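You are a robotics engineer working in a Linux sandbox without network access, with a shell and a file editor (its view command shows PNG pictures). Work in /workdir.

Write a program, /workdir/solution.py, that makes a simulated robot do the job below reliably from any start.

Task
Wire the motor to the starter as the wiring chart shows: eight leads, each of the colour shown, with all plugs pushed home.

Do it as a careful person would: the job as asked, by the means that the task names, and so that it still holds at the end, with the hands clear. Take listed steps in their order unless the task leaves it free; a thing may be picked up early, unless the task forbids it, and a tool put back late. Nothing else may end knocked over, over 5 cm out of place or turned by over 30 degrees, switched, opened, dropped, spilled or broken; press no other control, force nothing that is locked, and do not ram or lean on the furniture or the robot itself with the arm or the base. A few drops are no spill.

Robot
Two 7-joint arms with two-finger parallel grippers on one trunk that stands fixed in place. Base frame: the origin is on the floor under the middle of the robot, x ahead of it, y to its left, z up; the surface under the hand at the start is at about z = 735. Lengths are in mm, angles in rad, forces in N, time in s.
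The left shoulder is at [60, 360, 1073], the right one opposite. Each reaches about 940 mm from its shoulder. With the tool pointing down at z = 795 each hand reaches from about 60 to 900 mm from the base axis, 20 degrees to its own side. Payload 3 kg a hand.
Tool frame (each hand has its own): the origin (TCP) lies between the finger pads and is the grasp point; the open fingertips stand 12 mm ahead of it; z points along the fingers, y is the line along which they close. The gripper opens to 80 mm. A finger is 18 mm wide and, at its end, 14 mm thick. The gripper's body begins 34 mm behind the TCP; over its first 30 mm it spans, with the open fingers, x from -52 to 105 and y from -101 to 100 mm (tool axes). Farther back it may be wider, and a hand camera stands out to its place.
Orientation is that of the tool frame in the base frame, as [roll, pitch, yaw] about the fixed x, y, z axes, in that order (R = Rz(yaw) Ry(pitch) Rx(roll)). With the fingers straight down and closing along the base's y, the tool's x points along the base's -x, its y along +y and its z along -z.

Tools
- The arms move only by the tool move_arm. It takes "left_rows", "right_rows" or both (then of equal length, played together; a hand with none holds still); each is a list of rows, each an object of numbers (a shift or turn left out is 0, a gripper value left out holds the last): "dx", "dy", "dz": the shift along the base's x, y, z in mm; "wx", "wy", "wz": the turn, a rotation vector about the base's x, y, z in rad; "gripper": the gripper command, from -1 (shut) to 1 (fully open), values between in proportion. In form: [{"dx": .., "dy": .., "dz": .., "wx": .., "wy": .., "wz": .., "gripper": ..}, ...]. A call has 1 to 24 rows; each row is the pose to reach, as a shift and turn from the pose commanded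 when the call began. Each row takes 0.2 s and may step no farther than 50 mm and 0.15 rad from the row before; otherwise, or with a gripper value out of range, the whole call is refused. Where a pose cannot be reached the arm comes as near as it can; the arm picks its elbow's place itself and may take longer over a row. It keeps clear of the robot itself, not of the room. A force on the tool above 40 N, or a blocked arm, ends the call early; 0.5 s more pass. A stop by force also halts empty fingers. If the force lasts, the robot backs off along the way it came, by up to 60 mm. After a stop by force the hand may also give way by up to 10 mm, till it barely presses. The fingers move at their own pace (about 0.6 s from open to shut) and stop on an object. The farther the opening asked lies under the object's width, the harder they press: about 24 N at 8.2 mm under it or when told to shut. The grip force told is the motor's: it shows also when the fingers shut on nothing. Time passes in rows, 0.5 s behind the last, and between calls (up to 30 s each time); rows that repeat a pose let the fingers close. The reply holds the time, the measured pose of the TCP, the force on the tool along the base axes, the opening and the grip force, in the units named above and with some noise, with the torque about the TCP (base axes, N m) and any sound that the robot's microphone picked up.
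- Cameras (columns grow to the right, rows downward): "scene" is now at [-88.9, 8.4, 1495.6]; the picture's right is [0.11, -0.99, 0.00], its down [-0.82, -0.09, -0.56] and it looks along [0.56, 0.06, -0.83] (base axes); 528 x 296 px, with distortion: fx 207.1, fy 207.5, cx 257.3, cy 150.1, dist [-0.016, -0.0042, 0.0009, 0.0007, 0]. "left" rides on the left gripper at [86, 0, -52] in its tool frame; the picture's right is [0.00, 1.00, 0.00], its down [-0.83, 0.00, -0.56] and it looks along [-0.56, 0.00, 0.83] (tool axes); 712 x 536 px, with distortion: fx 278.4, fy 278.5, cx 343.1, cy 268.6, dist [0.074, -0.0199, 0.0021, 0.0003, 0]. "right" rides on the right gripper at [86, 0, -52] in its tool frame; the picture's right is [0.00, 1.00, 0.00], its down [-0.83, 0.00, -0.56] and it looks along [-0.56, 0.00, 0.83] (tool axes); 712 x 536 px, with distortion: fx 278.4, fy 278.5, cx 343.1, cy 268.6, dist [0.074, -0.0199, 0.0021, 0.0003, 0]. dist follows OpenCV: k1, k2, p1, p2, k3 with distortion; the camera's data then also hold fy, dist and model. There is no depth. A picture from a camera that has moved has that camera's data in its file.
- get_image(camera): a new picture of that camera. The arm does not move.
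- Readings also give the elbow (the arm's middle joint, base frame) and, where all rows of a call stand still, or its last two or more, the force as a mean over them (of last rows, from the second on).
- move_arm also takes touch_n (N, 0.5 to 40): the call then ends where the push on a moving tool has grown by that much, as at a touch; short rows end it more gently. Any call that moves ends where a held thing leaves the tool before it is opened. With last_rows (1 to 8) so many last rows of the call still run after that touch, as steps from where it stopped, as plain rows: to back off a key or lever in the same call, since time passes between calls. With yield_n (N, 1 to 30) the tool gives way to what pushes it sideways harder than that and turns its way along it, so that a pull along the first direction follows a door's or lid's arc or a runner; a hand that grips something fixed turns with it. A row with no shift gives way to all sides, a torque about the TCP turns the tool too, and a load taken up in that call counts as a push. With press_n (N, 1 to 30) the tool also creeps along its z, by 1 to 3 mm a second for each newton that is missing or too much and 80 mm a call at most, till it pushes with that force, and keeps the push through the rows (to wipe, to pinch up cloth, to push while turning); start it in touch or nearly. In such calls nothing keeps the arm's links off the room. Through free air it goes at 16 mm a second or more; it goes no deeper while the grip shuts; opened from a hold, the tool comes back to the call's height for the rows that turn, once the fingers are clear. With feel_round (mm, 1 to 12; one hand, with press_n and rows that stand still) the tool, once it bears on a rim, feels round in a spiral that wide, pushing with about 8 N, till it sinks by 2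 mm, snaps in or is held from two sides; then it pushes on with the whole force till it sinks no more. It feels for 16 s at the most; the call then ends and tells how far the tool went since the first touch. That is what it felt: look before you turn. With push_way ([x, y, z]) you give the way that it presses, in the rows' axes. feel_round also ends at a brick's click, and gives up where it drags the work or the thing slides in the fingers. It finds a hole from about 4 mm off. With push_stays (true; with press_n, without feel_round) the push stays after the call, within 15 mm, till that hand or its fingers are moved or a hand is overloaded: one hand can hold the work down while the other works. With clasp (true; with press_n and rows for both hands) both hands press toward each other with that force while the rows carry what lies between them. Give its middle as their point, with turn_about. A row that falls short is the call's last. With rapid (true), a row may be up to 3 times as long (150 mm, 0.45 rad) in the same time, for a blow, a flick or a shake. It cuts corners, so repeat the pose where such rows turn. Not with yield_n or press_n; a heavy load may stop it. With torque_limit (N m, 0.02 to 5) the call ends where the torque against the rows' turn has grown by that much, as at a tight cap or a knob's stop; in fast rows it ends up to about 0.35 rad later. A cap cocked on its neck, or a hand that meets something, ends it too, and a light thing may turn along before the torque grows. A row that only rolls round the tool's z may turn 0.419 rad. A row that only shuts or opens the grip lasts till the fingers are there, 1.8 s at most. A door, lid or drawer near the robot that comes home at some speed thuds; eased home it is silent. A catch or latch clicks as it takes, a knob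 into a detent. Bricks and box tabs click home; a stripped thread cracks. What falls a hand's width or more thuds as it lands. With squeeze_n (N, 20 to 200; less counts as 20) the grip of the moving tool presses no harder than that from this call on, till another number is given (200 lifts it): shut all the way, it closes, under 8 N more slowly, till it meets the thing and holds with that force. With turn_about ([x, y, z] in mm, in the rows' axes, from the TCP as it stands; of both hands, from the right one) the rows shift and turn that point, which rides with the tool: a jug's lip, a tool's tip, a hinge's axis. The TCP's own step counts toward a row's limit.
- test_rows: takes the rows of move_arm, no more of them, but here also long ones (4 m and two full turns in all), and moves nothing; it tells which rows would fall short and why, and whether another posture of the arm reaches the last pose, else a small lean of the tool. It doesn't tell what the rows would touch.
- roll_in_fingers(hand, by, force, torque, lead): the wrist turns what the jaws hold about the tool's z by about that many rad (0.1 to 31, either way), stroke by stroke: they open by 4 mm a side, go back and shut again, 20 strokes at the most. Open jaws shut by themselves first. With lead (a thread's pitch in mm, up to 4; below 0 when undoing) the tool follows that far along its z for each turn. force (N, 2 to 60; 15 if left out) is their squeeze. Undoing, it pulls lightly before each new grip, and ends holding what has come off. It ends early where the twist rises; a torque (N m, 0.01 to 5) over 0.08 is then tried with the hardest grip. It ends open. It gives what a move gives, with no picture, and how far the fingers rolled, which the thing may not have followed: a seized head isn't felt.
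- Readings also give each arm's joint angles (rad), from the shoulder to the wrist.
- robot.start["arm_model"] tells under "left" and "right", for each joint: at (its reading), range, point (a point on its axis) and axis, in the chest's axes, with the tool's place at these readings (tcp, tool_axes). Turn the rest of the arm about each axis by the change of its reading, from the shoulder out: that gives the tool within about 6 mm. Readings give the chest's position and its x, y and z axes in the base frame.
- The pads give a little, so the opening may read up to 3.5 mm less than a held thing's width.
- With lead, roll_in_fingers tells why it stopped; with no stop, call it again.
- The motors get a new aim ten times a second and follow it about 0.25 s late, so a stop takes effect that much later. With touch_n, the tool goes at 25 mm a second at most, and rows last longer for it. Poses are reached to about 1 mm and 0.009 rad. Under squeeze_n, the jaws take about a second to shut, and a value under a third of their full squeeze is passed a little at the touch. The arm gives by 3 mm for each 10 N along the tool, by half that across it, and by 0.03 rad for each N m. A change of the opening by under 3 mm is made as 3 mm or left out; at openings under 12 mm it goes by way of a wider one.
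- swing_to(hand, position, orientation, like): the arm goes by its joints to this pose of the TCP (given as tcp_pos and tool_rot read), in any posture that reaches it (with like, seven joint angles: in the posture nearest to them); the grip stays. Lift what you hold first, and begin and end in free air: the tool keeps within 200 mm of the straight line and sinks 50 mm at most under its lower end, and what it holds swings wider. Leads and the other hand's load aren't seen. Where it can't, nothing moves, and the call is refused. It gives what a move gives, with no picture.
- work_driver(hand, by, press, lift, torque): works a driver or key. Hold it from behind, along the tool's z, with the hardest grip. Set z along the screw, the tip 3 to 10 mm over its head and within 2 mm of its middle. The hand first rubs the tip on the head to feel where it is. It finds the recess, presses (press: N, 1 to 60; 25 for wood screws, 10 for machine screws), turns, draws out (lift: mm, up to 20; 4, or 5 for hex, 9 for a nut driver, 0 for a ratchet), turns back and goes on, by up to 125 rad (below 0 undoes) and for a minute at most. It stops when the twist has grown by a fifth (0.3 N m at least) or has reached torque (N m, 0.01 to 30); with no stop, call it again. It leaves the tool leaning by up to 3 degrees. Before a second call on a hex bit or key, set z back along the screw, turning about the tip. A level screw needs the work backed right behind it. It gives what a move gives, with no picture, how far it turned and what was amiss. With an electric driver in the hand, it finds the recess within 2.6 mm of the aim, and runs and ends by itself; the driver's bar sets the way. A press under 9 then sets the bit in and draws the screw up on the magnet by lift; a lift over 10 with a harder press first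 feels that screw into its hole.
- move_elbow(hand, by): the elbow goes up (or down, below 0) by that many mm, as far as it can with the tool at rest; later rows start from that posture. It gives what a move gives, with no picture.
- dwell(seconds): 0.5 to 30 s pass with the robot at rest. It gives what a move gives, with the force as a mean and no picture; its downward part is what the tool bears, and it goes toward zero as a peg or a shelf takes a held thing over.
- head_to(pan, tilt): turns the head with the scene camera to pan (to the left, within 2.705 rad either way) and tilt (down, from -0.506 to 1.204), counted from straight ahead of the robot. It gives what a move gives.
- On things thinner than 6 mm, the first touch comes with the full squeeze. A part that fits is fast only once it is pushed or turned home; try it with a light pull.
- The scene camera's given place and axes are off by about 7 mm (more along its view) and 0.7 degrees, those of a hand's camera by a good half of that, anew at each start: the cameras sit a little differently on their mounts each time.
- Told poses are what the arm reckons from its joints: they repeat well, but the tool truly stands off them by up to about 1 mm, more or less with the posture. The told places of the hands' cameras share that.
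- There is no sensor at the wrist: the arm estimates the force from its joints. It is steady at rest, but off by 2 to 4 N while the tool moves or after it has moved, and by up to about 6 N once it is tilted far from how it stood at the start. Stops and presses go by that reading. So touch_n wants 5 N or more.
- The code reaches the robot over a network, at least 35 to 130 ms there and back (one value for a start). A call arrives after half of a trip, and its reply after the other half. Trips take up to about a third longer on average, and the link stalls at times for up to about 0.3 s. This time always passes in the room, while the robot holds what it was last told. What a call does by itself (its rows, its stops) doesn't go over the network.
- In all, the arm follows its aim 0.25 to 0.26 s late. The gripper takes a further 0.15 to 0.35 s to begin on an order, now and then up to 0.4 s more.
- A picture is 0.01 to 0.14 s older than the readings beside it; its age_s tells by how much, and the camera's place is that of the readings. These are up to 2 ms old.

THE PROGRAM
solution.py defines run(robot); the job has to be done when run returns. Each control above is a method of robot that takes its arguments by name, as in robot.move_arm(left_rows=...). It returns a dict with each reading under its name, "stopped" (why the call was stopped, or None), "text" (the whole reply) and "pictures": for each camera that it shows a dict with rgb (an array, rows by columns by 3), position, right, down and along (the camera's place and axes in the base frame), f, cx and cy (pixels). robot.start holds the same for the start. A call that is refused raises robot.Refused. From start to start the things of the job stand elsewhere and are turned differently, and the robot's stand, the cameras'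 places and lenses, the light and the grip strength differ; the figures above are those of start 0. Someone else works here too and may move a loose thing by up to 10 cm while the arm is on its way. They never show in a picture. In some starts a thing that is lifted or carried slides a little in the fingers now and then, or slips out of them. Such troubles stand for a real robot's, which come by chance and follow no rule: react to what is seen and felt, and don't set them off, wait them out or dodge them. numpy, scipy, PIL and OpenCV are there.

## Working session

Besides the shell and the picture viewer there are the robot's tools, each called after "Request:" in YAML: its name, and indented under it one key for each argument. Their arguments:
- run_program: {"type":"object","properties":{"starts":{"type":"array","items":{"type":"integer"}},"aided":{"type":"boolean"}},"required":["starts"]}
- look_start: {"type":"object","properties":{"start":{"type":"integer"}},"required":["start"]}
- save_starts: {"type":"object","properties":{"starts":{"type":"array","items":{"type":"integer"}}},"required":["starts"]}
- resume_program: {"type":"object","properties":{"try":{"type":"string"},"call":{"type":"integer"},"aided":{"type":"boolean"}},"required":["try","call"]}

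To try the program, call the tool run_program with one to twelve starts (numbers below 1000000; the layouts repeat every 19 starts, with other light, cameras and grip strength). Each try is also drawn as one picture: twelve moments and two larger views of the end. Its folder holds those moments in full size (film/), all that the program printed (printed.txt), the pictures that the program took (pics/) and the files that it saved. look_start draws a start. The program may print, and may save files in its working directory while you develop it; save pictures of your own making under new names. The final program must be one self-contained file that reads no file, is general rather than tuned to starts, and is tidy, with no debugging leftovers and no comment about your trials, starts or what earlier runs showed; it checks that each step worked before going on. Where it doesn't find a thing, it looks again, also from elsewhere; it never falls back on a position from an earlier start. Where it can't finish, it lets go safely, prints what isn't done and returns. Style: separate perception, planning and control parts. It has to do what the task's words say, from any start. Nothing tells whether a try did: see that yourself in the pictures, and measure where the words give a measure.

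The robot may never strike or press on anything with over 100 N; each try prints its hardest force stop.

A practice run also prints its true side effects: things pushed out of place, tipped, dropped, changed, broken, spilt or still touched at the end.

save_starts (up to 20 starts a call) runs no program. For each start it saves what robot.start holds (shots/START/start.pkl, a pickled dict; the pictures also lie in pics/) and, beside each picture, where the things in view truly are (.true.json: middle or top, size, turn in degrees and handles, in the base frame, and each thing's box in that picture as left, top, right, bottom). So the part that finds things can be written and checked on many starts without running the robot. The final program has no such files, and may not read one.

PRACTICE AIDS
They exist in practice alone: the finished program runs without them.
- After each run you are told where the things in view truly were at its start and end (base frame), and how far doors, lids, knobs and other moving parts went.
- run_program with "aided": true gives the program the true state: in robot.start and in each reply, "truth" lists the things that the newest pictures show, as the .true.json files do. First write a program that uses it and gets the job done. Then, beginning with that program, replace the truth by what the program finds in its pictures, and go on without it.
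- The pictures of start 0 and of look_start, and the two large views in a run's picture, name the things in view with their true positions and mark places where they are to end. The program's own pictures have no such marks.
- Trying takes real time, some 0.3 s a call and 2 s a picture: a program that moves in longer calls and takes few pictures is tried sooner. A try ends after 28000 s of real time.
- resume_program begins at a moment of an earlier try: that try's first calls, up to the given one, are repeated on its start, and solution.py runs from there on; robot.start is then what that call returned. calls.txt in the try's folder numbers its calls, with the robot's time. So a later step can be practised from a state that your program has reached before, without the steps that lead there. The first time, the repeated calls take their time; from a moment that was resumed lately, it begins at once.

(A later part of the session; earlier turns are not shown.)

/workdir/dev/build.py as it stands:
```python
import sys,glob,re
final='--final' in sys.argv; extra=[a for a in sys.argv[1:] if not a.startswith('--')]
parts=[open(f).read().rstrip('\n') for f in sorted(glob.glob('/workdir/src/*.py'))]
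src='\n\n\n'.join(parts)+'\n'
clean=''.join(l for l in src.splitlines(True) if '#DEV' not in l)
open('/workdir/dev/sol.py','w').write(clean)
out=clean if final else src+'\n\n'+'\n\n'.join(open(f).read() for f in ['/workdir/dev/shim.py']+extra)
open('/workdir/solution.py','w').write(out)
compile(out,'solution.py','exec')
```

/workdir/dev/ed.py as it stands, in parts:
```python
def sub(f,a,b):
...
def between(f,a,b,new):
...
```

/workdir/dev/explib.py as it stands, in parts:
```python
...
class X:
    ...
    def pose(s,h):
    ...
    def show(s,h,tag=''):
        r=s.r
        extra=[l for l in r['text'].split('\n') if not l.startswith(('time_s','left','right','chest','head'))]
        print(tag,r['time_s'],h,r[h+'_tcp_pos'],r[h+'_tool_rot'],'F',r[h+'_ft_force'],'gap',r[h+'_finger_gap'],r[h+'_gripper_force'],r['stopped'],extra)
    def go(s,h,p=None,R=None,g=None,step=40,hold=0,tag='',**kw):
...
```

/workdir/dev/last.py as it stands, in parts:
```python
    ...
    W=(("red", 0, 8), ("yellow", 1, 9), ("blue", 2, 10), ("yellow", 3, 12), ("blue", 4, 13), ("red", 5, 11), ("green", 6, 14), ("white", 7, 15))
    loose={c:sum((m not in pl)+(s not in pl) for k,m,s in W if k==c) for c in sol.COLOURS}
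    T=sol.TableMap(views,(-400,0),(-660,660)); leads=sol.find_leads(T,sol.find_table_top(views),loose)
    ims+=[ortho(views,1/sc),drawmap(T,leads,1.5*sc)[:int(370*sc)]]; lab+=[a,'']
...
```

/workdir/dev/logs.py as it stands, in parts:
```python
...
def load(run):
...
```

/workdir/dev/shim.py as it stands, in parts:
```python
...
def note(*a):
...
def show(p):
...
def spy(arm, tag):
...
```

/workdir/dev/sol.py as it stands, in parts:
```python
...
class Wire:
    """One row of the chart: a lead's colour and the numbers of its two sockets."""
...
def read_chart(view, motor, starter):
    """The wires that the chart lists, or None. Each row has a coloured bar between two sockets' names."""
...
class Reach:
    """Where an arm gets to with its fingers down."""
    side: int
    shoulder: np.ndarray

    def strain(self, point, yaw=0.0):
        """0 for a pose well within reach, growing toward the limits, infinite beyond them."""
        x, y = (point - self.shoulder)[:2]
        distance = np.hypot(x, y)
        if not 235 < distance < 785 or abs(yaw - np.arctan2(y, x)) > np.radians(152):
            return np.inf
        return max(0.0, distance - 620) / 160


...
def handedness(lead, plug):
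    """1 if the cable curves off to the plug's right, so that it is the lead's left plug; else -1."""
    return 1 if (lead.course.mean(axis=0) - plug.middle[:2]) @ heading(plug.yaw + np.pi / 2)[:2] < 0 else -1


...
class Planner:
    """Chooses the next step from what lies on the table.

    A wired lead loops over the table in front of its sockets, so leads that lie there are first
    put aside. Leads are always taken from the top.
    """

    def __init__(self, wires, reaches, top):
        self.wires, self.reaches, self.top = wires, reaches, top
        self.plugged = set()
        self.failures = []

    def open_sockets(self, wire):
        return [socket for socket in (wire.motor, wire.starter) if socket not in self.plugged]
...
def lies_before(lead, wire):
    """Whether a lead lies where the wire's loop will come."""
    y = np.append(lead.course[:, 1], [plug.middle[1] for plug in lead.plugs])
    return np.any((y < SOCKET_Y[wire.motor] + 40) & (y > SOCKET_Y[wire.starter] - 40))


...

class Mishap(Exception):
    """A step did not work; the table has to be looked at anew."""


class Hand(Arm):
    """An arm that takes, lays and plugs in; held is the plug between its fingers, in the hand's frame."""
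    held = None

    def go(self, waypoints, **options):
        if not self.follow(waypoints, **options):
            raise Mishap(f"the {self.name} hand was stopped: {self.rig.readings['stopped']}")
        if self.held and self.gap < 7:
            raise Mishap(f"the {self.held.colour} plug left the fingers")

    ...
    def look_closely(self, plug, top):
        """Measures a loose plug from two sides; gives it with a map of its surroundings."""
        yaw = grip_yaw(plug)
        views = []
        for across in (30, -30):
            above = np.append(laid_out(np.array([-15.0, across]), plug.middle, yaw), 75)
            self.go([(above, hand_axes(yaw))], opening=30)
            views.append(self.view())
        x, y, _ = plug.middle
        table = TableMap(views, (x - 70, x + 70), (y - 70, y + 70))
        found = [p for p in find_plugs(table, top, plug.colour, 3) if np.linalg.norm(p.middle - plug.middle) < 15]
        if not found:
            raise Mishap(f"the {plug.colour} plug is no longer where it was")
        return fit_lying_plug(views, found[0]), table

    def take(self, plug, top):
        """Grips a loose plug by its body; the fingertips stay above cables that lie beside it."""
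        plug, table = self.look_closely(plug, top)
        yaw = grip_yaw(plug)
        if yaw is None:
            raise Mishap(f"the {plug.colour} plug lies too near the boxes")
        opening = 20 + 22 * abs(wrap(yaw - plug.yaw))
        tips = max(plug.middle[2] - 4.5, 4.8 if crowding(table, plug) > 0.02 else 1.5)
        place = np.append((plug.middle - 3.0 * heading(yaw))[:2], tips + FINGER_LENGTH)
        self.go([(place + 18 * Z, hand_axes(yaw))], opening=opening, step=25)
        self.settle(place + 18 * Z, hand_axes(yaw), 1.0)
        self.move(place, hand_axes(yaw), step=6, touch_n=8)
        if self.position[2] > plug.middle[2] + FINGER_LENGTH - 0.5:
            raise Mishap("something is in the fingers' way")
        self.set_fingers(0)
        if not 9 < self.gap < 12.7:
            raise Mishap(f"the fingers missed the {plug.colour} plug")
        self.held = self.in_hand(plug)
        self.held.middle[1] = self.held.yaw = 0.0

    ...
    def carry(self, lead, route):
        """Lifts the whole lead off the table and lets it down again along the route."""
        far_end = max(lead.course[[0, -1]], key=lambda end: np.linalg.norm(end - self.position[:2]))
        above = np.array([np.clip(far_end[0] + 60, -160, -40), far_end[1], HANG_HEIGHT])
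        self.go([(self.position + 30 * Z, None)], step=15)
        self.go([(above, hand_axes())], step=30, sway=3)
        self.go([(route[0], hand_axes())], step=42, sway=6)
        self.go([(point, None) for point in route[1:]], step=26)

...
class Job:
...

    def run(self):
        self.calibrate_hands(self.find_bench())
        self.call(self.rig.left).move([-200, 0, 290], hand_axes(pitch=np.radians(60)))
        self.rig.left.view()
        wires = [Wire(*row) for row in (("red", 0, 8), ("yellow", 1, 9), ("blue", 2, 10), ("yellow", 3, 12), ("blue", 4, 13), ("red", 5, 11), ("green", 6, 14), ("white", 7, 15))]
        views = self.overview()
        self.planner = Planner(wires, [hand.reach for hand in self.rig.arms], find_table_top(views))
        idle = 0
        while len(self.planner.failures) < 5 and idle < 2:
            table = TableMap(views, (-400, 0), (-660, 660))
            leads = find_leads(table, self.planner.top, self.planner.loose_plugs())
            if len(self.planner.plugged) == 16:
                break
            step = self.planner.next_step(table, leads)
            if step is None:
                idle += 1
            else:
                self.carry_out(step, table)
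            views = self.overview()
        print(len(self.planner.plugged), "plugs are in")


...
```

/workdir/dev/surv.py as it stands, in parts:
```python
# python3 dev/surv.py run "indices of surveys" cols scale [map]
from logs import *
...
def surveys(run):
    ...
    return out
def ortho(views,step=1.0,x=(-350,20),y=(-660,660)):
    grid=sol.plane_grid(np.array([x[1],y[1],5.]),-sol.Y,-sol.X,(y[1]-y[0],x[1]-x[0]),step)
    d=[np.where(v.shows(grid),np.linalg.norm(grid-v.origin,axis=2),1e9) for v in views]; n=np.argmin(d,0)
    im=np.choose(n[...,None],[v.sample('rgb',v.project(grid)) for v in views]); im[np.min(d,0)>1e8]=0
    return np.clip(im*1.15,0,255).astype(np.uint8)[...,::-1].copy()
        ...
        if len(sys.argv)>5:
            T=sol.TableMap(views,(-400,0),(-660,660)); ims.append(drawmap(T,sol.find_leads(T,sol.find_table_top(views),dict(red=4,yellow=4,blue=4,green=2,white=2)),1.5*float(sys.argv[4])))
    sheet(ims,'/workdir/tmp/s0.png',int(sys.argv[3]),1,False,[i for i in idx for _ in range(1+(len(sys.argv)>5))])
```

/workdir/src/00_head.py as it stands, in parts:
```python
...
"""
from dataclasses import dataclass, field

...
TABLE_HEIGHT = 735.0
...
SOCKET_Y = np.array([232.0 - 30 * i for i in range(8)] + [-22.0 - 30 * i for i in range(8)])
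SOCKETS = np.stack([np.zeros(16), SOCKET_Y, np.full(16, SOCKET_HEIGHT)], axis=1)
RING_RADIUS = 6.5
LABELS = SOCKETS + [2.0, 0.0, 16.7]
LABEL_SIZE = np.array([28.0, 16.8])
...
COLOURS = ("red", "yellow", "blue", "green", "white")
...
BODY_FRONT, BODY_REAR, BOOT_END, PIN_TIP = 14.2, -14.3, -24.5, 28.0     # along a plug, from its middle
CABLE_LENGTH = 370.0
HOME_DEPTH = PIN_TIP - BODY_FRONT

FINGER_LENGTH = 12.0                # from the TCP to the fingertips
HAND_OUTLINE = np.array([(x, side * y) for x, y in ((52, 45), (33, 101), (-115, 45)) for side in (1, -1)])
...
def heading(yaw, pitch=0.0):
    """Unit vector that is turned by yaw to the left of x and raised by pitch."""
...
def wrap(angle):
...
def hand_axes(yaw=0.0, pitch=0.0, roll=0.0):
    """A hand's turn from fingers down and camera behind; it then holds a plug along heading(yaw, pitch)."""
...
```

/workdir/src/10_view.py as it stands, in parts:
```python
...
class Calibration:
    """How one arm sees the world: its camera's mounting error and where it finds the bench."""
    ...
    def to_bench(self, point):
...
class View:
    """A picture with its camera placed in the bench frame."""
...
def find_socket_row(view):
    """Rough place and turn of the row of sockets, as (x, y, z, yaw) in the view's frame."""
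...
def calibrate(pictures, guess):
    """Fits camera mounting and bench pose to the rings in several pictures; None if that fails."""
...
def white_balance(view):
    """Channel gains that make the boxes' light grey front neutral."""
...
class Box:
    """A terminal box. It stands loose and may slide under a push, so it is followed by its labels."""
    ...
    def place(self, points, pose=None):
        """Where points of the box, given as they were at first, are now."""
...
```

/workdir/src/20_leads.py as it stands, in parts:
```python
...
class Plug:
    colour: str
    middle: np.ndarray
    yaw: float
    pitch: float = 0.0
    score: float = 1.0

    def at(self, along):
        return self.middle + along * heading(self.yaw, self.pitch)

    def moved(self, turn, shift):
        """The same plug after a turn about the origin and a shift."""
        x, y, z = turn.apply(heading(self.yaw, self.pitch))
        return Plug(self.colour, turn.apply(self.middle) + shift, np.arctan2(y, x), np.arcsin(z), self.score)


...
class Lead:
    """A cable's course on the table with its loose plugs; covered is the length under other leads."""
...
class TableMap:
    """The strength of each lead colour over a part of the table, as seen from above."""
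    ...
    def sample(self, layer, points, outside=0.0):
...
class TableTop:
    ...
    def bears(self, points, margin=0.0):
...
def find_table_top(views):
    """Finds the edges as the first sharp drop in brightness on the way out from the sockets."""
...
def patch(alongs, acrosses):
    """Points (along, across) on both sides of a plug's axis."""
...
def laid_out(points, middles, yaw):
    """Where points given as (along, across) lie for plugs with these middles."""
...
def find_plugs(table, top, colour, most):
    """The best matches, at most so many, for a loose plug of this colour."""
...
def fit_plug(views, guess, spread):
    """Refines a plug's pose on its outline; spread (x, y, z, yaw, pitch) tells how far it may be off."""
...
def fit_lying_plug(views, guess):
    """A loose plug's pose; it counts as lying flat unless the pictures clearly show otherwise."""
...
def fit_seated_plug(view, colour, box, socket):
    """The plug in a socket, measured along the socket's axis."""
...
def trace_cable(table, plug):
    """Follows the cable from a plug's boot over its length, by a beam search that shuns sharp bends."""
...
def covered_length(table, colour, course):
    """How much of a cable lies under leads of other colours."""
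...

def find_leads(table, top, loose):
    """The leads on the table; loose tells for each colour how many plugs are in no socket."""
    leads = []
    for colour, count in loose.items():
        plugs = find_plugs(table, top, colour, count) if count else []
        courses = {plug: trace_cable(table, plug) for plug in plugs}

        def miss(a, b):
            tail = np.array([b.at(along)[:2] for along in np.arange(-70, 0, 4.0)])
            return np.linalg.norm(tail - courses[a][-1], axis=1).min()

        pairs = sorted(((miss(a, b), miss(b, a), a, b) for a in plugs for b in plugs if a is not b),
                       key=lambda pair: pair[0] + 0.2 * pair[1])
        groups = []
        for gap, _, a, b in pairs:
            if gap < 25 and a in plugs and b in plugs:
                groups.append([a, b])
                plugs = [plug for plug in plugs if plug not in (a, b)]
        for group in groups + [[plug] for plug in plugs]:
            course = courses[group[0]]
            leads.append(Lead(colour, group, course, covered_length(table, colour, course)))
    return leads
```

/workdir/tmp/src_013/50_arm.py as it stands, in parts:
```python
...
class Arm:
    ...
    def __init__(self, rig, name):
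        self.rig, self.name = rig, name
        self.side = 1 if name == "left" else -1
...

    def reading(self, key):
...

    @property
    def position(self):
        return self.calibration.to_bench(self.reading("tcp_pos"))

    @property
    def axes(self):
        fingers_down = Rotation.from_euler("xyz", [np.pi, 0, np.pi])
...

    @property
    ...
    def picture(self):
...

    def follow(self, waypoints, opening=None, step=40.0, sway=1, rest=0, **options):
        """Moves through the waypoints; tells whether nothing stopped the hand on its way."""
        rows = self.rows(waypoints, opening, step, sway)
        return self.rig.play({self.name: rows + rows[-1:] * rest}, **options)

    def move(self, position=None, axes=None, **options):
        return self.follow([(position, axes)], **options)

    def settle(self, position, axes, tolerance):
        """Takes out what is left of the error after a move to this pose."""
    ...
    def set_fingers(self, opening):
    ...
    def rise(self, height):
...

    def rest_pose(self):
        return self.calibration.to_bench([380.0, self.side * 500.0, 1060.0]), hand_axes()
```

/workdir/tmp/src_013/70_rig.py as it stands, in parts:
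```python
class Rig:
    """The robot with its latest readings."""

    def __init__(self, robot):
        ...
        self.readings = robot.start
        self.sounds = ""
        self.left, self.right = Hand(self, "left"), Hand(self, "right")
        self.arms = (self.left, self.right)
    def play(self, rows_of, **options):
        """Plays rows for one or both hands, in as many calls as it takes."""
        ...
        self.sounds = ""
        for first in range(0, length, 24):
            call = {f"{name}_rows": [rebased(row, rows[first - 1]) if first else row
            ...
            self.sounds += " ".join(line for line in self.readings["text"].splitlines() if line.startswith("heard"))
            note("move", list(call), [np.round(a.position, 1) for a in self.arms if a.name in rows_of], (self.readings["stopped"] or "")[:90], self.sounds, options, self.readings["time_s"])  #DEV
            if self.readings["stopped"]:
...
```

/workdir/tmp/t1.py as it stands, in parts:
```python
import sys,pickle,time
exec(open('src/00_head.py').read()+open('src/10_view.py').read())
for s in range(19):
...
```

```bash
cd /workdir && sed -i 's/LABELS = SOCKETS + \[2.0, 0.0, 16.7\]/LABELS = SOCKETS + [0.0, 0.0, 16.7]/' src/00_head.py && cat > src/40_plan.py <<'E'
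# ----------------------------------------------------------------------------- planning

HANG_HEIGHT = 450.0                 # a lead held by one end at this height hangs free of the table
FINGER_ROOM = patch(np.arange(-10, 11, 2.0), np.arange(10.5, 26, 1.5))


@dataclass(eq=False)
class Reach:
    """Where an arm gets to with its fingers down."""
    side: int
    shoulder: np.ndarray
    NEAREST, FARTHEST = 240.0, 785.0

    def distance(self, point):
        return np.linalg.norm((point - self.shoulder)[:2])

    def strain(self, point, yaw=0.0):
        """0 for a pose well within reach, growing toward the limits, infinite beyond them."""
        x, y = (point - self.shoulder)[:2]
        distance = np.hypot(x, y)
        if not self.NEAREST < distance < self.FARTHEST or abs(yaw - np.arctan2(y, x)) > np.radians(150):
            return np.inf
        return max(0.0, (distance - 620) / 160, (290 - distance) / 50)

    def within(self, point):
        """The place nearest to a point that the arm gets to."""
        scale = np.clip(self.distance(point), self.NEAREST + 8, self.FARTHEST) / self.distance(point)
        return np.append((self.shoulder + scale * (point - self.shoulder))[:2], point[2])


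@dataclass
class Grip:
    """Where the fingers close, and how the hand is turned."""
    place: np.ndarray
    yaw: float
    cost: float = 0.0

    def clears_boxes(self):
        return laid_out(HAND_OUTLINE, self.place, self.yaw)[:, 0].max() < -1.5


@dataclass
class Step:
    """A hand takes a plug (with none: a cable) to a socket or, with no socket, to a spot on the table.

    With a route, it lifts the whole lead up to far_end and lays it down along that route on its way.
    """
    cost: float
    side: int
    plug: Plug
    grip: Grip
    socket: int = None
    route: list = field(default_factory=list)
    far_end: np.ndarray = None


GRIP_OFFSETS = sorted((0.1 * (back - 3) + 2 * abs(turn), back, turn)
                      for back in range(3, 12) for turn in np.radians(np.arange(-26, 27, 2)))


def plan_grip(plug, reach):
    """The grip nearest to a plug's middle and direction that the arm can take, or None."""
    for cost, back, turn in GRIP_OFFSETS:
        grip = Grip(plug.at(-back), wrap(plug.yaw + turn))
        grip.cost = cost + reach.strain(grip.place, grip.yaw)
        if np.isfinite(grip.cost) and grip.clears_boxes():
            return grip
    return None


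def holding_pose(held, tip, yaw):
    """The hand's pose that holds a plug level, in this direction, with its pin's tip at this place."""
    axes = hand_axes(yaw) * hand_axes(held.yaw, held.pitch).inv()
    return tip - axes.apply(held.at(PIN_TIP)), axes


def crowding(table, grip):
    """The share of the fingers' room that other things take up."""
    return float(np.mean(table.sample(table.taken, laid_out(FINGER_ROOM, grip.place, grip.yaw)) > 0.5))


def handedness(lead, plug):
    """1 if the cable curves off to the plug's right, so that it is the lead's left plug; else -1."""
    return 1 if (lead.course.mean(axis=0) - plug.middle[:2]) @ heading(plug.yaw + np.pi / 2)[:2] < 0 else -1


def far_end(lead, grip):
    return max(lead.course[[0, -1]], key=lambda end: np.linalg.norm(end - grip.place[:2]))


def landing(socket):
    """Where a half-wired lead's other plug is laid: before its socket, beyond the loops of wired leads."""
    return np.array([-195.0, 0.85 * SOCKET_Y[socket], 0.0])


def wiring_route(socket, other):
    """Brings the held plug to its socket and leaves the hanging one at the other socket's landing."""
    y, way = SOCKET_Y[socket], np.sign(SOCKET_Y[other] - SOCKET_Y[socket])
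    return [np.array(p) for p in ((-140.0, y + way * 215, HANG_HEIGHT), (-140, y + way * 205, 385),
                                  (-150, y + way * 60, 250), (-80, y, 140))]


def parking_route(y, hand, x=-85.0):
    """Lays the lead out as a U that opens toward the wall, with the held plug at (x, y)."""
    return [np.array(p) for p in ((-30.0, y - hand * 72, HANG_HEIGHT), (-35, y - hand * 72, 385),
                                  (-150, y - hand * 50, 230), (-125, y, 110), (x, y, 40))]


def lies_before(lead, wire):
    """Whether a lead lies where the wire's loop will come."""
    y = np.append(lead.course[:, 1], [plug.middle[1] for plug in lead.plugs])
    return np.any((y < SOCKET_Y[wire.motor] + 40) & (y > SOCKET_Y[wire.starter] - 40))


def cheapest(steps):
    return min((step for step in steps if np.isfinite(step.cost)), key=lambda step: step.cost, default=None)


class Planner:
    """Chooses the next step from what lies on the table.

    A wired lead loops over the table in front of its sockets, so leads that lie there are first
    put aside. Leads are taken from the top, and each is finished before the next is begun.
    """

    def __init__(self, wires, reaches, top):
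        self.wires, self.reaches, self.top = wires, reaches, top
        self.colours = {socket: wire.colour for wire in wires for socket in (wire.motor, wire.starter)}
        self.plugged = set()
        self.failures = []

    def open_sockets(self, wire):
        return [socket for socket in (wire.motor, wire.starter) if socket not in self.plugged]

    def sockets_for(self, colour):
        """The open and the plugged sockets that take this colour."""
        sockets = {socket for socket, wanted in self.colours.items() if wanted == colour}
        return sockets - self.plugged, sockets & self.plugged

    def grip_cost(self, table, lead, grip, side):
        failed = sum(3 if step.side == side else 1.5 for step in self.failures
                     if np.linalg.norm(step.grip.place - grip.place) < 20)
        return grip.cost + min(30 * crowding(table, grip), 2.0) + failed + 8 * (lead.covered > 1) + 0.05 * lead.covered

    def plug_grips(self, table, lead):
        for plug in lead.plugs:
            for reach in self.reaches:
                if grip := plan_grip(plug, reach):
                    yield self.grip_cost(table, lead, grip, reach.side) + 3 * max(0.0, 1 - plug.score), plug, grip, reach

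    def finishing_steps(self, table, leads, wire):
        """Steps that plug in the second end of a half-wired lead."""
        socket, = self.open_sockets(wire)
        outlet = SOCKETS[wire.motor + wire.starter - socket, :2] - [20, 0]
        for lead in leads:
            if lead.colour == wire.colour and len(lead.plugs) == 1 \
                    and np.linalg.norm(lead.course[40:] - outlet, axis=1).min() < 45:
                for cost, plug, grip, reach in self.plug_grips(table, replace(lead, covered=0.0)):
                    yield Step(cost + reach.strain(SOCKETS[socket] - 15 * X), reach.side, plug, grip, socket)

    def relaying_steps(self, wire):
        """Steps that pull out a half-wired lead's first plug and lay the lead anew."""
        other, = self.open_sockets(wire)
        socket = wire.motor + wire.starter - other
        plug = Plug(wire.colour, SOCKETS[socket] - BODY_FRONT * X, 0.0, socket=socket)
        for reach in self.reaches:
            for first, second in ((socket, other), (other, socket)):
                cost = 8 + reach.strain(plug.middle) + self.wiring_strain(reach, first, second) + 0.5 * (first == socket)
                yield Step(cost, reach.side, plug, Grip(plug.middle, 0.0), first, wiring_route(first, second), landing(other))

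    def wiring_strain(self, reach, socket, other):
        """How hard it is for one arm to begin a wire at this socket, and for either to finish it."""
        finish = min(max(r.strain(landing(other)), r.strain(SOCKETS[other] - 15 * X)) for r in self.reaches)
        return max(map(reach.strain, wiring_route(socket, other) + [SOCKETS[socket] - 15 * X])) + min(finish, 3.0)

    def starting_steps(self, table, lead, wire):
        for cost, plug, grip, reach in self.plug_grips(table, lead):
            for socket, other, hand in ((wire.motor, wire.starter, 1), (wire.starter, wire.motor, -1)):
                total = cost + self.wiring_strain(reach, socket, other) + 1.5 * (hand != handedness(lead, plug))
                yield Step(total, reach.side, plug, grip, socket, wiring_route(socket, other), far_end(lead, grip))

    def parking_steps(self, table, lead, others):
        for cost, plug, grip, reach in self.plug_grips(table, lead):
            hand = handedness(lead, plug)
            edge = self.top.left if reach.side > 0 else -self.top.right
            for middle in reach.side * np.arange(edge - (85 if hand == reach.side else 115), 325, -10):
                route = parking_route(middle + 36 * hand, hand)
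                overlap = sum((1 + 3 * (other.colour == lead.colour)) * np.mean(np.abs(other.course[:, 1] - middle) < 65)
                              for other in others)
                room = min(30 * crowding(table, Grip(route[-1], 0.0)), 2.0)
                total = cost + max(map(reach.strain, route)) + overlap + room - abs(middle) / 1000
                yield Step(total, reach.side, plug, grip, None, route, far_end(lead, grip))

    def freeing_steps(self, table, lead):
        """Steps that take a lead by its cable and lay it aside, for when its plugs cannot be had."""
        for k in range(2, 60, 2):
            x, y = lead.course[k - 2] - lead.course[k + 2]
            grip = Grip(np.append(lead.course[k], 0.0), np.arctan2(y, x), 12 + 0.1 * k)
            if grip.clears_boxes() and self.top.bears(grip.place, 10):
                for reach in self.reaches:
                    cost = self.grip_cost(table, lead, grip, reach.side) + reach.strain(grip.place, grip.yaw)
                    route = parking_route(reach.side * 450.0, reach.side, -140.0)
                    yield Step(cost, reach.side, None, grip, None, route, far_end(lead, grip))

    def clearing_step(self, table, lead, leads):
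        others = [other for other in leads if other is not lead]
        return cheapest([*self.parking_steps(table, lead, others), *self.freeing_steps(table, lead)])

    def next_step(self, table, leads, last_resort):
        """The cheapest step that brings the job on, or None. As a last resort, work may be undone."""
        for wire in self.wires:
            if len(self.open_sockets(wire)) == 1:
                steps = list(self.finishing_steps(table, leads, wire))
                return cheapest(steps + list(self.relaying_steps(wire)) if steps or last_resort else steps)
        clearing = {lead: self.clearing_step(table, lead, leads) for lead in leads}
        choices = []
        for wire in filter(self.open_sockets, self.wires):
            for lead in (lead for lead in leads if lead.colour == wire.colour):
                in_way = [other for other in leads if other is not lead and lies_before(other, wire)]
                choices += [replace(step, cost=step.cost + 3 + 2 * len(in_way))
                            for step in map(clearing.get, in_way or [lead]) if step and (in_way or not step.plug)]
                if not in_way:
                    choices += self.starting_steps(table, lead, wire)
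        return cheapest(choices)
E
python3 - <<'E'
import sys; sys.path.insert(0,'dev')
from ed import *
sub('src/00_head.py',"import dataclass, field","import dataclass, field, replace")
f='src/20_leads.py'
sub(f,"    score: float = 1.0\n","    score: float = 1.0\n    socket: int = None\n")
sub(f,'''def find_leads(table, top, loose):
    """The leads on the table; loose tells for each colour how many plugs are in no socket."""
    leads = []
    for colour, count in loose.items():
        plugs = find_plugs(table, top, colour, count) if count else []
''','''def find_leads(table, top, colour, empty, plugged):
    """The loose and the half-wired leads of a colour, given its empty and its plugged sockets."""
    leads = []
    if True:
        plugs = [plug for plug in find_plugs(table, top, colour, len(empty) + len(plugged))
                 if not any(plug.middle[0] > -60 and abs(plug.middle[1] - SOCKET_Y[s]) < 25 for s in plugged)][:len(empty)]
''')
between(f,'def find_leads(',None,'''def find_leads(table, top, colour, empty, plugged):
    """The loose and the half-wired leads of a colour, given its empty and its plugged sockets."""
    def seated(plug):
        return any(plug.middle[0] > -60 and abs(plug.middle[1] - SOCKET_Y[socket]) < 25 for socket in plugged)

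    plugs = [plug for plug in find_plugs(table, top, colour, len(empty | plugged)) if not seated(plug)][:len(empty)]
    courses = {plug: trace_cable(table, plug) for plug in plugs}

    def miss(a, b):
        tail = np.array([b.at(along)[:2] for along in np.arange(-70, 0, 4.0)])
        return np.linalg.norm(tail - courses[a][-1], axis=1).min()

    groups = []
    for a, b in sorted(permutations(plugs, 2), key=lambda pair: miss(*pair) + 0.2 * miss(*pair[::-1])):
        if miss(a, b) < 25 and a in plugs and b in plugs:
            groups.append([a, b])
            plugs = [plug for plug in plugs if plug not in (a, b)]
    return [Lead(colour, group, courses[group[0]], covered_length(table, colour, courses[group[0]]))
            for group in groups + [[plug] for plug in plugs]]
''')
sub('src/00_head.py',"field, replace\n","field, replace\nfrom itertools import permutations\n")
f='src/50_arm.py'
between(f,'    def follow(','    def move(','''    def follow(self, waypoints, opening=None, step=40.0, sway=1, rest=0, **options):
        """Moves through the waypoints; tells whether the hand got to the last one unhindered."""
        rows = self.rows(waypoints, opening, step, sway)
        position, axes = waypoints[-1]
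        return (self.rig.play({self.name: rows + rows[-1:] * rest}, **options)
                and (position is None or np.linalg.norm(self.position - position) < 8)
                and (axes is None or (self.axes * axes.inv()).magnitude() < 0.06))

''')
sub(f,'''    @property
    def reach(self):''','''    @property
    def force(self):
        return self.calibration.turn.apply(self.reading("ft_force"), inverse=True)

    @property
    def reach(self):''')
f='src/70_rig.py'
sub(f,'''        self.sounds = ""
        for first''','''        for first''')
sub(f,'self.sounds, options,','self.readings["text"].count("heard") and self.sounds[-30:], options,')
sub(f,'"""The robot with its latest readings."""','"""The robot with its latest readings and the sounds that it has heard."""')
E
cat > src/60_skills.py <<'E'
# ----------------------------------------------------------------------------- control: handling leads

class Mishap(Exception):
    """A step did not work; the table has to be looked at anew."""


class Hand(Arm):
    """An arm that takes, lays and plugs in; held is the plug between its fingers, in the hand's frame."""
    held = None

    def go(self, waypoints, **options):
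        arrived = self.follow(waypoints, **options)
        if self.held and self.gap < 7:
            colour, self.held = self.held.colour, None
            raise Mishap(f"a {colour} plug left the fingers")
        if not arrived:
            raise Mishap(f"the {self.name} hand did not get where it was sent")

    def in_hand(self, plug):
        back = self.axes.inv()
        return plug.moved(back, -back.apply(self.position))

    def come_down(self, place, yaw, opening, height):
        """Lowers the open fingers over a place; gives how far above it they came to rest."""
        self.go([(place + height * Z, hand_axes(yaw))], opening=opening, step=25)
        self.settle(place + height * Z, hand_axes(yaw), 0.8)
        self.move(place, hand_axes(yaw), step=6, touch_n=8)
        return self.position[2] - place[2]

    def shut_on(self, plug):
        self.set_fingers(0)
        note("shut", self.gap, self.reading("gripper_force"))  #DEV
        if not 9 < self.gap < 12.7:
            raise Mishap(f"the fingers missed a {plug.colour} plug")
        held = self.in_hand(plug)
        self.held = replace(held, middle=np.array([np.hypot(*held.middle[:2]), 0, held.middle[2]]), yaw=0.0)

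    def let_go(self, opening):
        self.held = None
        self.set_fingers(opening)
        self.move(self.position + 30 * Z, step=12)
        self.rise(115)

    # loose leads

    def look_closely(self, plug, grip, top):
        """Measures a loose plug from two sides; gives it with a map of its surroundings."""
        views = []
        for across in (30, -30):
            above = np.append(laid_out(np.array([-15.0, across]), plug.middle, grip.yaw), 75)
            self.go([(self.reach.within(above), hand_axes(grip.yaw))], opening=30)
            views.append(self.view())
        x, y, _ = plug.middle
        table = TableMap(views, (x - 70, x + 70), (y - 70, y + 70))
        found = [p for p in find_plugs(table, top, plug.colour, 3)
                 if np.linalg.norm(p.middle - plug.middle) < 15 and abs(wrap(p.yaw - plug.yaw)) < 0.6]
        if not found:
            raise Mishap(f"a {plug.colour} plug is no longer where it was")
        return fit_lying_plug(views, found[0]), table

    def take(self, plug, grip, top):
        """Grips a loose plug by its body; the fingertips stay above cables that lie beside it."""
        plug, table = self.look_closely(plug, grip, top)
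        grip = plan_grip(plug, self.reach)
        if grip is None:
            raise Mishap(f"a {plug.colour} plug lies out of the hand's reach")
        note("close", show(plug), "crowd", crowding(table, grip), "back", np.linalg.norm(grip.place - plug.middle))  #DEV
        tips = max(grip.place[2] - 4.5, 4.8 if crowding(table, grip) > 0.02 else 1.5)
        opening = 20 + 22 * abs(wrap(grip.yaw - plug.yaw))
        short = self.come_down(np.append(grip.place[:2], tips + FINGER_LENGTH), grip.yaw, opening, 18)
        if tips + short > grip.place[2] - 0.5 and short > 1:
            raise Mishap("something is in the fingers' way")
        self.shut_on(plug)

    def take_cable(self, grip):
        """Pinches a cable off the table."""
        self.go([(grip.place + 90 * Z, hand_axes(grip.yaw))], opening=20)
        if self.come_down(grip.place + (FINGER_LENGTH + 0.3) * Z, grip.yaw, 20, 18) > 6:
            raise Mishap("something is in the fingers' way")
        self.set_fingers(0)
        note("shut on cable", self.gap, self.position)  #DEV

    def lay(self, far_end, route):
        """Lifts the whole lead off the table and lets it down again along the route."""
        above = self.reach.within(np.array([np.clip(far_end[0] + 60, -160, -40), far_end[1], HANG_HEIGHT]))
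        self.go([(self.position + 30 * Z, None)], step=15)
        self.go([(above, hand_axes())], step=30, sway=3)
        self.go([(route[0], hand_axes())], step=42, sway=6)
        self.go([(point, None) for point in route[1:]], step=26)

    def lift(self):
        self.go([(self.position + 30 * Z, None), (np.append(self.position[:2], 105), None)], step=15)

    def put_down(self):
        """Sets what is held on the table under the hand and lets go."""
        self.move(np.append(self.position[:2], 14.5), step=8, touch_n=8)
        self.let_go(24)

    # plugs and sockets

    def look_at(self, box, position, axes, **options):
        """A picture of a box from about this pose, by which the box has been found anew."""
        for across in (0, 25, -25):
            self.go([(position + across * Y, axes)], step=25, rest=1, **options)
            view = self.view()
            if box.follow(view):
                note("box", box.sockets[0], box.pose[:2], np.degrees(box.yaw))  #DEV
                return view
        raise Mishap("a terminal box is not where it was")

    def find_hole(self, box, socket):
        """Sets the held plug's pin into the socket; gives how deep it went, or None if it missed."""
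        view = self.look_at(box, *holding_pose(self.held, box.place(SOCKETS[socket]) + 70 * Z, box.yaw))
        plug = self.in_hand(fit_plug([view], self.held.moved(self.axes, self.position), HELD_SPREAD))
        note("held", show(self.held), "| firm", show(plug))  #DEV
        hole, way = box.place(SOCKETS[socket]), heading(box.yaw)
        position, axes = holding_pose(plug, hole - 5 * way, box.yaw)

        def depth():
            return (plug.moved(self.axes, self.position).at(PIN_TIP) - hole) @ way

        self.go([(position + 45 * Z, axes), (position, axes)], step=15)
        self.settle(position, axes, 0.6)
        self.move(position + 10.5 * way, axes, step=3.5, touch_n=8)
        note("probe", depth(), self.force, self.position - position)  #DEV
        if depth() < 3:
            spy(self, "miss")  #DEV
            self.move(rest=2, press_n=10, feel_round=6, push_way=self.calibration.turn.apply(way).tolist())
            note("feel", depth(), self.position - position)  #DEV
        if depth() > 3:
            return depth()
        self.go([(self.position - 10 * way, axes), (position - 5 * way + 45 * Z, axes)], step=10)
        return None

    def push_home(self, box, missing):
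        """Pushes a plug in, and on in short strokes until it snaps; the box may yield meanwhile."""
        way = heading(box.yaw)
        for stroke in [missing + 4.0] + [3.0] * 6:
            self.move(self.position + stroke * way, step=3, touch_n=24)
            note("push", stroke, self.force, self.rig.sounds)  #DEV
            if "snap" in self.rig.sounds or self.force @ way < -25:
                break
        self.let_go(16)

    def plug_in(self, box, socket):
        """Plugs in the held plug and lets go; tells whether it was heard to snap."""
        self.rig.sounds = ""
        for _ in range(2):
            depth = self.find_hole(box, socket)
            if depth is not None:
                self.push_home(box, HOME_DEPTH - depth)
                return "snap" in self.rig.sounds
        raise Mishap(f"a {self.held.colour} plug does not find its socket")

    def inspect(self, box, socket, colour):
        """The plug in a socket and how far it stands out from home, or None if none is seen there."""
        for across in (0, 18):
            view = self.look_at(box, box.place(SOCKETS[socket]) + [-35, across, 81], hand_axes(), opening=40)
            plug = fit_seated_plug(view, colour, box, socket)
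            out = (box.place(SOCKETS[socket]) - plug.at(BODY_FRONT)) @ heading(box.yaw)
            note("seated", socket, show(plug), "out", out)  #DEV
            if plug.score > (0.65 if colour == "white" else 0.45):
                return plug, out
        return None

    def straddle(self, plug, back):
        """Brings the fingers down on both sides of a seated plug, between its neighbours."""
        if self.come_down(plug.at(-back) + 7.5 * Z, plug.yaw, 16, 22) > 3:
            raise Mishap("something is in the fingers' way")

    def make_sure(self, box, socket, colour):
        """Pushes a plug that stands out home by its rear shoulder; gives what is left, None for no plug."""
        for attempt in range(3):
            seen = self.inspect(box, socket, colour)
            if seen is None:
                return None
            plug, out = seen
            if out < HOME_TOLERANCE or attempt == 2:
                return out
            self.straddle(plug, 25)
            self.set_fingers(0)
            self.rig.sounds = ""
            self.push_home(box, out + 2)

    def unplug(self, box, socket, colour):
        seen = self.inspect(box, socket, colour)
        if seen:
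            self.straddle(seen[0], 3)
            self.shut_on(seen[0])
            self.move(self.position - 28 * heading(box.yaw), step=4)
        return bool(seen)
E
cat > src/80_job.py <<'E'
# ----------------------------------------------------------------------------- the job

SEARCH_POSES = ((1, 100.0), (-1, 0.0), (1, 300.0), (-1, -250.0))        # side of the hand, y in the base frame
CALIBRATION_POSES = ((-170, 110, 150, 0, 10, 0), (-100, 110, 60, 0, 0, 0), (-130, 160, 90, -25, 0, 0),
                     (-130, 80, 90, 25, 0, 0), (-110, 110, 140, 0, -20, 0), (-140, 110, 130, 0, 0, 18),
                     (-140, 110, 130, 0, 0, -18), (-35, 127, 115, 0, 0, 0))   # x, y, z, yaw, pitch, roll
MOST_STEPS, MOST_SETBACKS = 70, 12


class Job:
    def __init__(self, robot):
        self.rig = Rig(robot)
        self.boxes = {}
        self.planner = None
        self.home = set()

    def call(self, side):
        """Sends the other hand out of the way and gives this one."""
        hand, other = self.rig.arms[::side]
        other.withdraw()
        return hand

    def box_of(self, socket):
        return self.boxes[int(np.sign(SOCKET_Y[socket]))]

    # getting to know the bench

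    def find_bench(self):
        for side, y in SEARCH_POSES:
            hand = self.call(side)
            hand.move([380, y, 215], hand_axes(pitch=np.radians(25)), opening=80)
            row = find_socket_row(hand.view())
            if row is not None:
                return Calibration(bench=row + [0, 0, TABLE_HEIGHT, 0])
        raise Mishap("the sockets were not found")

    def calibrate_hand(self, side, guess):
        """Calibrates a hand's camera on the sockets and notes the labels of the box on its side."""
        hand = self.call(side)
        hand.calibration = guess
        for shift in (0, 25):
            pictures = []
            for x, y, z, *angles in CALIBRATION_POSES:
                hand.move([x, side * (y - shift), z], hand_axes(*np.radians(angles)), opening=80)
                pictures.append(hand.picture())
            fitted = calibrate(pictures, guess)
            note("cal", hand.name, fitted and (fitted.mount[:3], np.degrees(fitted.mount[3:]), fitted.bench[:3], np.degrees(fitted.bench[3])))  #DEV
            if fitted:
                fitted.gains = white_balance(View(pictures[0], fitted))
                hand.calibration = fitted
                self.boxes[side] = Box(np.flatnonzero(side * SOCKET_Y > 0), View(pictures[-1], fitted))
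                return Calibration(bench=fitted.bench)
        raise Mishap(f"the {hand.name} camera could not be calibrated")

    def read_wires(self):
        for side, x, z in ((1, -60, 335), (-1, -60, 335), (1, -100, 345), (-1, -30, 330)):
            hand = self.call(side)
            hand.move([x, 0, z], hand_axes(pitch=np.radians(45)), opening=80)
            wires = read_chart(hand.view(), self.boxes[1], self.boxes[-1])
            hand.move([-130, side * 150, 300], hand_axes())
            note("chart", wires and [(w.colour, w.motor, w.starter) for w in wires])  #DEV
            if wires:
                return wires
        raise Mishap("the chart could not be read")

    def overview(self, shift=0.0):
        """Pictures of the whole table, each hand looking at its own half."""
        views = []
        for y in (420.0, 150.0):
            poses = {hand: hand.reach.within(np.array([-190.0, hand.side * y + shift, 245.0])) for hand in self.rig.arms}
            self.rig.play({hand.name: hand.rows([(pose, hand_axes())], opening=80) for hand, pose in poses.items()})
            views += [hand.view() for hand in self.rig.arms]
        return views

    def set_up(self):
        self.calibrate_hand(-1, self.calibrate_hand(1, self.find_bench()))
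        wires = self.read_wires()
        self.planner = Planner(wires, [hand.reach for hand in self.rig.arms], find_table_top(self.overview()))

    # wiring

    def choose_step(self):
        """Looks the table over, from elsewhere again if need be, until a step is found."""
        planner = self.planner
        for shift in (0.0, 60.0, -60.0):
            table = TableMap(self.overview(shift), (-400, 0), (-660, 660))
            leads = [lead for colour in COLOURS for lead in find_leads(table, planner.top, colour, *planner.sockets_for(colour))]
            note("SURVEY", sorted(planner.plugged), [(l.colour, len(l.plugs), l.covered) for l in leads])  #DEV
            if step := planner.next_step(table, leads, last_resort=shift < 0):
                note("STEP", step.side, show(step.plug) if step.plug else step.grip, "->", step.socket, step.route[-1:] , "cost", step.cost)  #DEV
                return step
        raise Mishap("no lead that is still needed was found within reach")

    def check(self, hand, socket, snapped):
        """Notes whether a socket has its plug and whether that is home."""
        out = hand.make_sure(self.box_of(socket), socket, self.planner.colours[socket])
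        if out is None and not snapped:
            self.planner.plugged.discard(socket)
        if out is not None and out < HOME_TOLERANCE:
            self.home.add(socket)

    def pick_up(self, hand, step):
        if step.plug is None:
            hand.take_cable(step.grip)
        elif step.plug.socket is None:
            hand.take(step.plug, step.grip, self.planner.top)
        else:
            socket = step.plug.socket
            pulled = hand.unplug(self.box_of(socket), socket, step.plug.colour)
            self.planner.plugged.discard(socket)
            if not pulled:
                raise Mishap(f"a {step.plug.colour} plug has come out of its socket")

    def carry_out(self, hand, step):
        self.pick_up(hand, step)
        if step.route:
            hand.lay(step.far_end, step.route)
        else:
            hand.lift()
        if step.socket is None:
            hand.put_down()
            return
        snapped = hand.plug_in(self.box_of(step.socket), step.socket)
        self.planner.plugged.add(step.socket)
        self.check(hand, step.socket, snapped)
        if step.socket not in self.planner.plugged:
            raise Mishap(f"a {step.plug.colour} plug did not stay in its socket")

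    def recover(self, hand, step):
        """Frees the hand after a mishap: a whole lead is laid aside, a second plug is put back."""
        if hand.held:
            hand.rise(105)
            with suppress(Mishap):
                if step.route:
                    hand.lay(hand.position - 120 * X, parking_route(hand.side * 450.0, hand.side))
                else:
                    hand.go([(step.grip.place + 100 * Z, hand_axes(step.grip.yaw))], step=20)
            hand.put_down()
        else:
            hand.let_go(max(hand.gap, 16))

    def wire_up(self):
        """Takes step after step until every socket has a plug."""
        planner = self.planner
        while len(planner.plugged) < len(SOCKETS):
            self.steps += 1
            if self.steps > MOST_STEPS or len(planner.failures) > MOST_SETBACKS:
                raise Mishap("too many steps have failed")
            step = self.choose_step()
            hand = self.call(step.side)
            try:
                self.carry_out(hand, step)
            except Mishap as mishap:
                print(f"Trying again: {mishap}.")
                note("MISHAP", mishap)  #DEV
                planner.failures.append(step)
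                self.recover(hand, step)

    def check_all(self):
        """Looks at every plug once more, with the hand that is nearer to it."""
        self.home.clear()
        for socket in sorted(self.planner.plugged):
            hand = self.call(min(self.planner.reaches, key=lambda reach: reach.distance(SOCKETS[socket])).side)
            try:
                self.check(hand, socket, snapped=False)
            except Mishap as mishap:
                print(f"Socket {socket + 1} from the left could not be checked: {mishap}.")
                hand.let_go(max(hand.gap, 16))

    def run(self):
        self.steps = 0
        try:
            self.set_up()
            for _ in range(3):
                self.wire_up()
                self.check_all()
                if len(self.home) == len(SOCKETS):
                    break
        except (Mishap, self.rig.robot.Refused) as trouble:
            print(f"Giving up: {trouble}.")
        for hand in self.rig.arms:
            if hand.held:
                hand.put_down()
            hand.withdraw()
        missing = [socket + 1 for socket in range(len(SOCKETS)) if socket not in self.home]
        print(f"Not done: no plug is home in sockets {missing}, counted from the left." if missing
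              else "All eight leads are wired as the chart shows, with all plugs home.")


def run(robot):
    Job(robot).run()
E
python3 - <<'E'
import sys; sys.path.insert(0,'dev')
from ed import *
sub('src/00_head.py',"from dataclasses","from contextlib import suppress\nfrom dataclasses")
sub('src/00_head.py',"HOME_DEPTH = PIN_TIP - BODY_FRONT\n","HOME_DEPTH = PIN_TIP - BODY_FRONT\nHOME_TOLERANCE = 1.5\n")
sub('src/60_skills.py','class Mishap(','HELD_SPREAD = np.array([1.0, 2.0, 0.7, 0.015, 0.02])      # how far a held plug may sit off: x, y, z, yaw, pitch\n\n\nclass Mishap(')
between('src/50_arm.py','    def rest_pose',None,'''    def withdraw(self):
        """Takes the hand up and out to its own side."""
        rest = self.calibration.to_bench([380.0, self.side * 500.0, 1060.0])
        if np.linalg.norm(self.position - rest) > 30:
            self.rise(130)
            self.move(rest, hand_axes())
''')
sub('src/80_job.py',"        self.home = set()\n","        self.home = set()\n        self.steps = 0\n")
sub('src/80_job.py',"    def run(self):\n        self.steps = 0\n","    def run(self):\n")
sub('dev/last.py',"""    loose={c:sum((m not in pl)+(s not in pl) for k,m,s in W if k==c) for c in sol.COLOURS}
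    T=sol.TableMap(views,(-400,0),(-660,660)); leads=sol.find_leads(T,sol.find_table_top(views),loose)""","""    T=sol.TableMap(views,(-400,0),(-660,660)); leads=all_leads(T,sol.find_table_top(views),pl)""")
sub('dev/surv.py',"sol.find_leads(T,sol.find_table_top(views),dict(red=4,yellow=4,blue=4,green=2,white=2))","all_leads(T,sol.find_table_top(views),S[i][1])")
sub('dev/surv.py',"def ortho(",'''WIRES=[sol.Wire(*r) for r in (("red", 0, 8), ("yellow", 1, 9), ("blue", 2, 10), ("yellow", 3, 12), ("blue", 4, 13), ("red", 5, 11), ("green", 6, 14), ("white", 7, 15))]
def all_leads(T,top,pl):
    P=sol.Planner(WIRES,[],top); P.plugged=set(pl)
    return [l for c in sol.COLOURS for l in sol.find_leads(T,top,c,*P.sockets_for(c))]
def ortho(''')
E
python3 dev/build.py; cat > tmp/c6.py <<'E'
import sys,time; sys.path.insert(0,'/workdir/dev')
from surv import *
np.set_printoptions(precision=1,suppress=True)
for run in ('013_start1','013_start7','013_start10','013_start12','013_start3'):
    L=load(run); pics,pl=surveys(run)[-1]; views=[view(L[k]) for k in pics]
    t=time.time(); T=sol.TableMap(views,(-400,0),(-660,660)); top=sol.find_table_top(views); leads=all_leads(T,top,pl); t1=time.time()
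    c=sol.Calibration(*L[pics[0]]['cal'])
    P=sol.Planner(WIRES,[sol.Reach(s,c.to_bench([60,s*360,1073])) for s in (1,-1)],top); P.plugged=set(pl)
    s=P.next_step(T,leads,False); print(run,len(pl),s and (round(s.cost,1),s.side,s.plug and (s.plug.colour,s.plug.middle),s.grip,s.socket),'%.1f %.1f'%(t1-t,time.time()-t1))
E
python3 tmp/c6.py
```

```text
013_start1 6 (15.2, 1, None, Grip(place=array([-73., 207.,   0.]), yaw=np.float64(0.0), cost=12.2), None) 1.6 0.2
013_start7 12 (15.2, -1, None, Grip(place=array([ -72.9, -322.1,    0. ]), yaw=np.float64(0.08728243016478252), cost=12.2), None) 1.2 0.1
013_start10 0 (np.float64(1.1), 1, ('white', array([-43.5, -13.5,   6. ])), Grip(place=array([-54.4, -14.9,   6. ]), yaw=np.float64(-0.008726646259971549), cost=np.float64(1.0792526803190927)), 7) 1.7 0.3
013_start12 1 (np.float64(0.5), 1, ('white', array([-177.,  -39.,    6.])), Grip(place=array([-177.8,  -41.9,    6. ]), yaw=np.float64(1.3089969389957474), cost=np.float64(0.0)), 7) 1.7 0.0
013_start3 15 (np.float64(0.0), 1, ('white', array([-202.5,  -36. ,    6. ])), Grip(place=array([-202.9,  -39. ,    6. ]), yaw=np.float64(1.439896632895322), cost=np.float64(0.0)), 7) 1.0 0.0
```

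```bash
cd /workdir && cat > tmp/x_clear.py <<'E'
def run(robot):
    job = Job(robot)
    job.calibrate_hand(1, job.find_bench())
    h = job.rig.left
    for y in (225, 60):
        for x in (-50, -46, -42, -38, -34, -30):
            h.move([x, y, 45], hand_axes(), opening=20)
            h.move([x, y, 13.5], hand_axes(), step=5, touch_n=7)
            print(x, y, h.position.round(1), h.force.round(1), bool(job.rig.readings['stopped']))
            if x in (-42,): robot.get_image(camera='scene')
            h.move([x, y, 45], hand_axes())
E
python3 dev/build.py tmp/x_clear.py; python3 - <<'E'
import json,glob,numpy as np
for s in range(19):
    fs=glob.glob(f'/workdir/shots/{s}/pics/*scene*.true.json')
    T=json.load(open(fs[0])); T=T if isinstance(T,list) else list(T.values())[0]
    if s==0: print(str(T)[:300])
E
```

```text
0.0
```

Request:
run_program:
  starts: [7]
  aided: true

```text
start 7: the program ran to its end; ended at 74 s after 58 calls; force stops 0; side effects: none; picture: runs/014_start7/film.png
truly, at the start (base frame, mm): red patch lead middle [455.0, 181.0, 738.0]; red plug middle [564.0, 234.0, 741.0], turned 99.0 degrees; red plug middle [572.0, 162.0, 741.0], turned 98.0 degrees; yellow patch lead middle [388.0, -454.0, 737.0]; yellow plug middle [499.0, -409.0, 741.0], turned 94.0 degrees; yellow plug middle [504.0, -481.0, 741.0], turned 94.0 degrees; blue patch lead middle [453.0, 165.0, 738.0]; blue plug middle [579.0, 199.0, 741.0], turned 89.0 degrees; blue plug middle [554.0, 127.0, 741.0], turned 97.0 degrees; yellow patch lead middle [365.0, 130.0, 739.0]; yellow plug middle [483.0, 162.0, 741.0], turned 95.0 degrees; yellow plug middle [474.0, 84.0, 741.0], turned 84.0 degrees; blue patch lead middle [366.0, -211.0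, 736.0]; blue plug middle [469.0, -151.0, 741.0], turned 103.0 degrees; blue plug middle [485.0, -220.0, 741.0], turned 103.0 degrees; red patch lead middle [463.0, -295.0, 738.0]
truly, at the end (base frame, mm): red patch lead middle [455.0, 182.0, 738.0]; red plug middle [564.0, 234.0, 741.0], turned 99.0 degrees; red plug middle [572.0, 162.0, 741.0], turned 98.0 degrees; yellow patch lead middle [388.0, -454.0, 737.0]; yellow plug middle [499.0, -409.0, 741.0], turned 94.0 degrees; yellow plug middle [504.0, -481.0, 741.0], turned 94.0 degrees; blue patch lead middle [453.0, 165.0, 738.0]; blue plug middle [578.0, 199.0, 741.0], turned 90.0 degrees; blue plug middle [554.0, 127.0, 741.0], turned 97.0 degrees; yellow patch lead middle [365.0, 130.0, 739.0]; yellow plug middle [483.0, 162.0, 741.0], turned 95.0 degrees; yellow plug middle [474.0, 84.0, 741.0], turned 84.0 degrees; blue patch lead middle [366.0, -211.0, 736.0]; blue plug middle [469.0, -151.0, 741.0], turned 103.0 degrees; blue plug middle [485.0, -220.0, 741.0], turned 103.0 degrees; red patch lead middle [463.0, -295.0, 738.0]
-50 225 [-49.1 224.8  24.2] [1.6 0.3 0.4] True
-46 225 [-45.9 224.9  24.2] [-0.1  0.2  0. ] True
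-42 225 [-41.7 224.9  24.4] [ 0.9 -0.8  1.7] True
-38 225 [-37.4 224.9  24. ] [-0.5  1.1  1.2] True
-34 225 [-34.2 224.3  24.2] [0.8 0.5 1.9] True
-30 225 [-29.9 224.1  24.3] [-0.3  0.7  0.6] True
-50 60 [-49.3  59.7  16.8] [0.5 0.2 0.2] True
-46 60 [-45.4  59.7  16.8] [0.3 0.7 0.2] True
-42 60 [-42.3  59.7  16.8] [0.2 0.7 0.5] True
-38 60 [-37.9  60.2  16.6] [-0.6  0.2  0.8] True
-34 60 [-33.6  59.2  17.2] [-0.6  0.1  0.6] True
-30 60 [-29.7  59.3  16.9] [-0.4 -0.4  1.5] True
```

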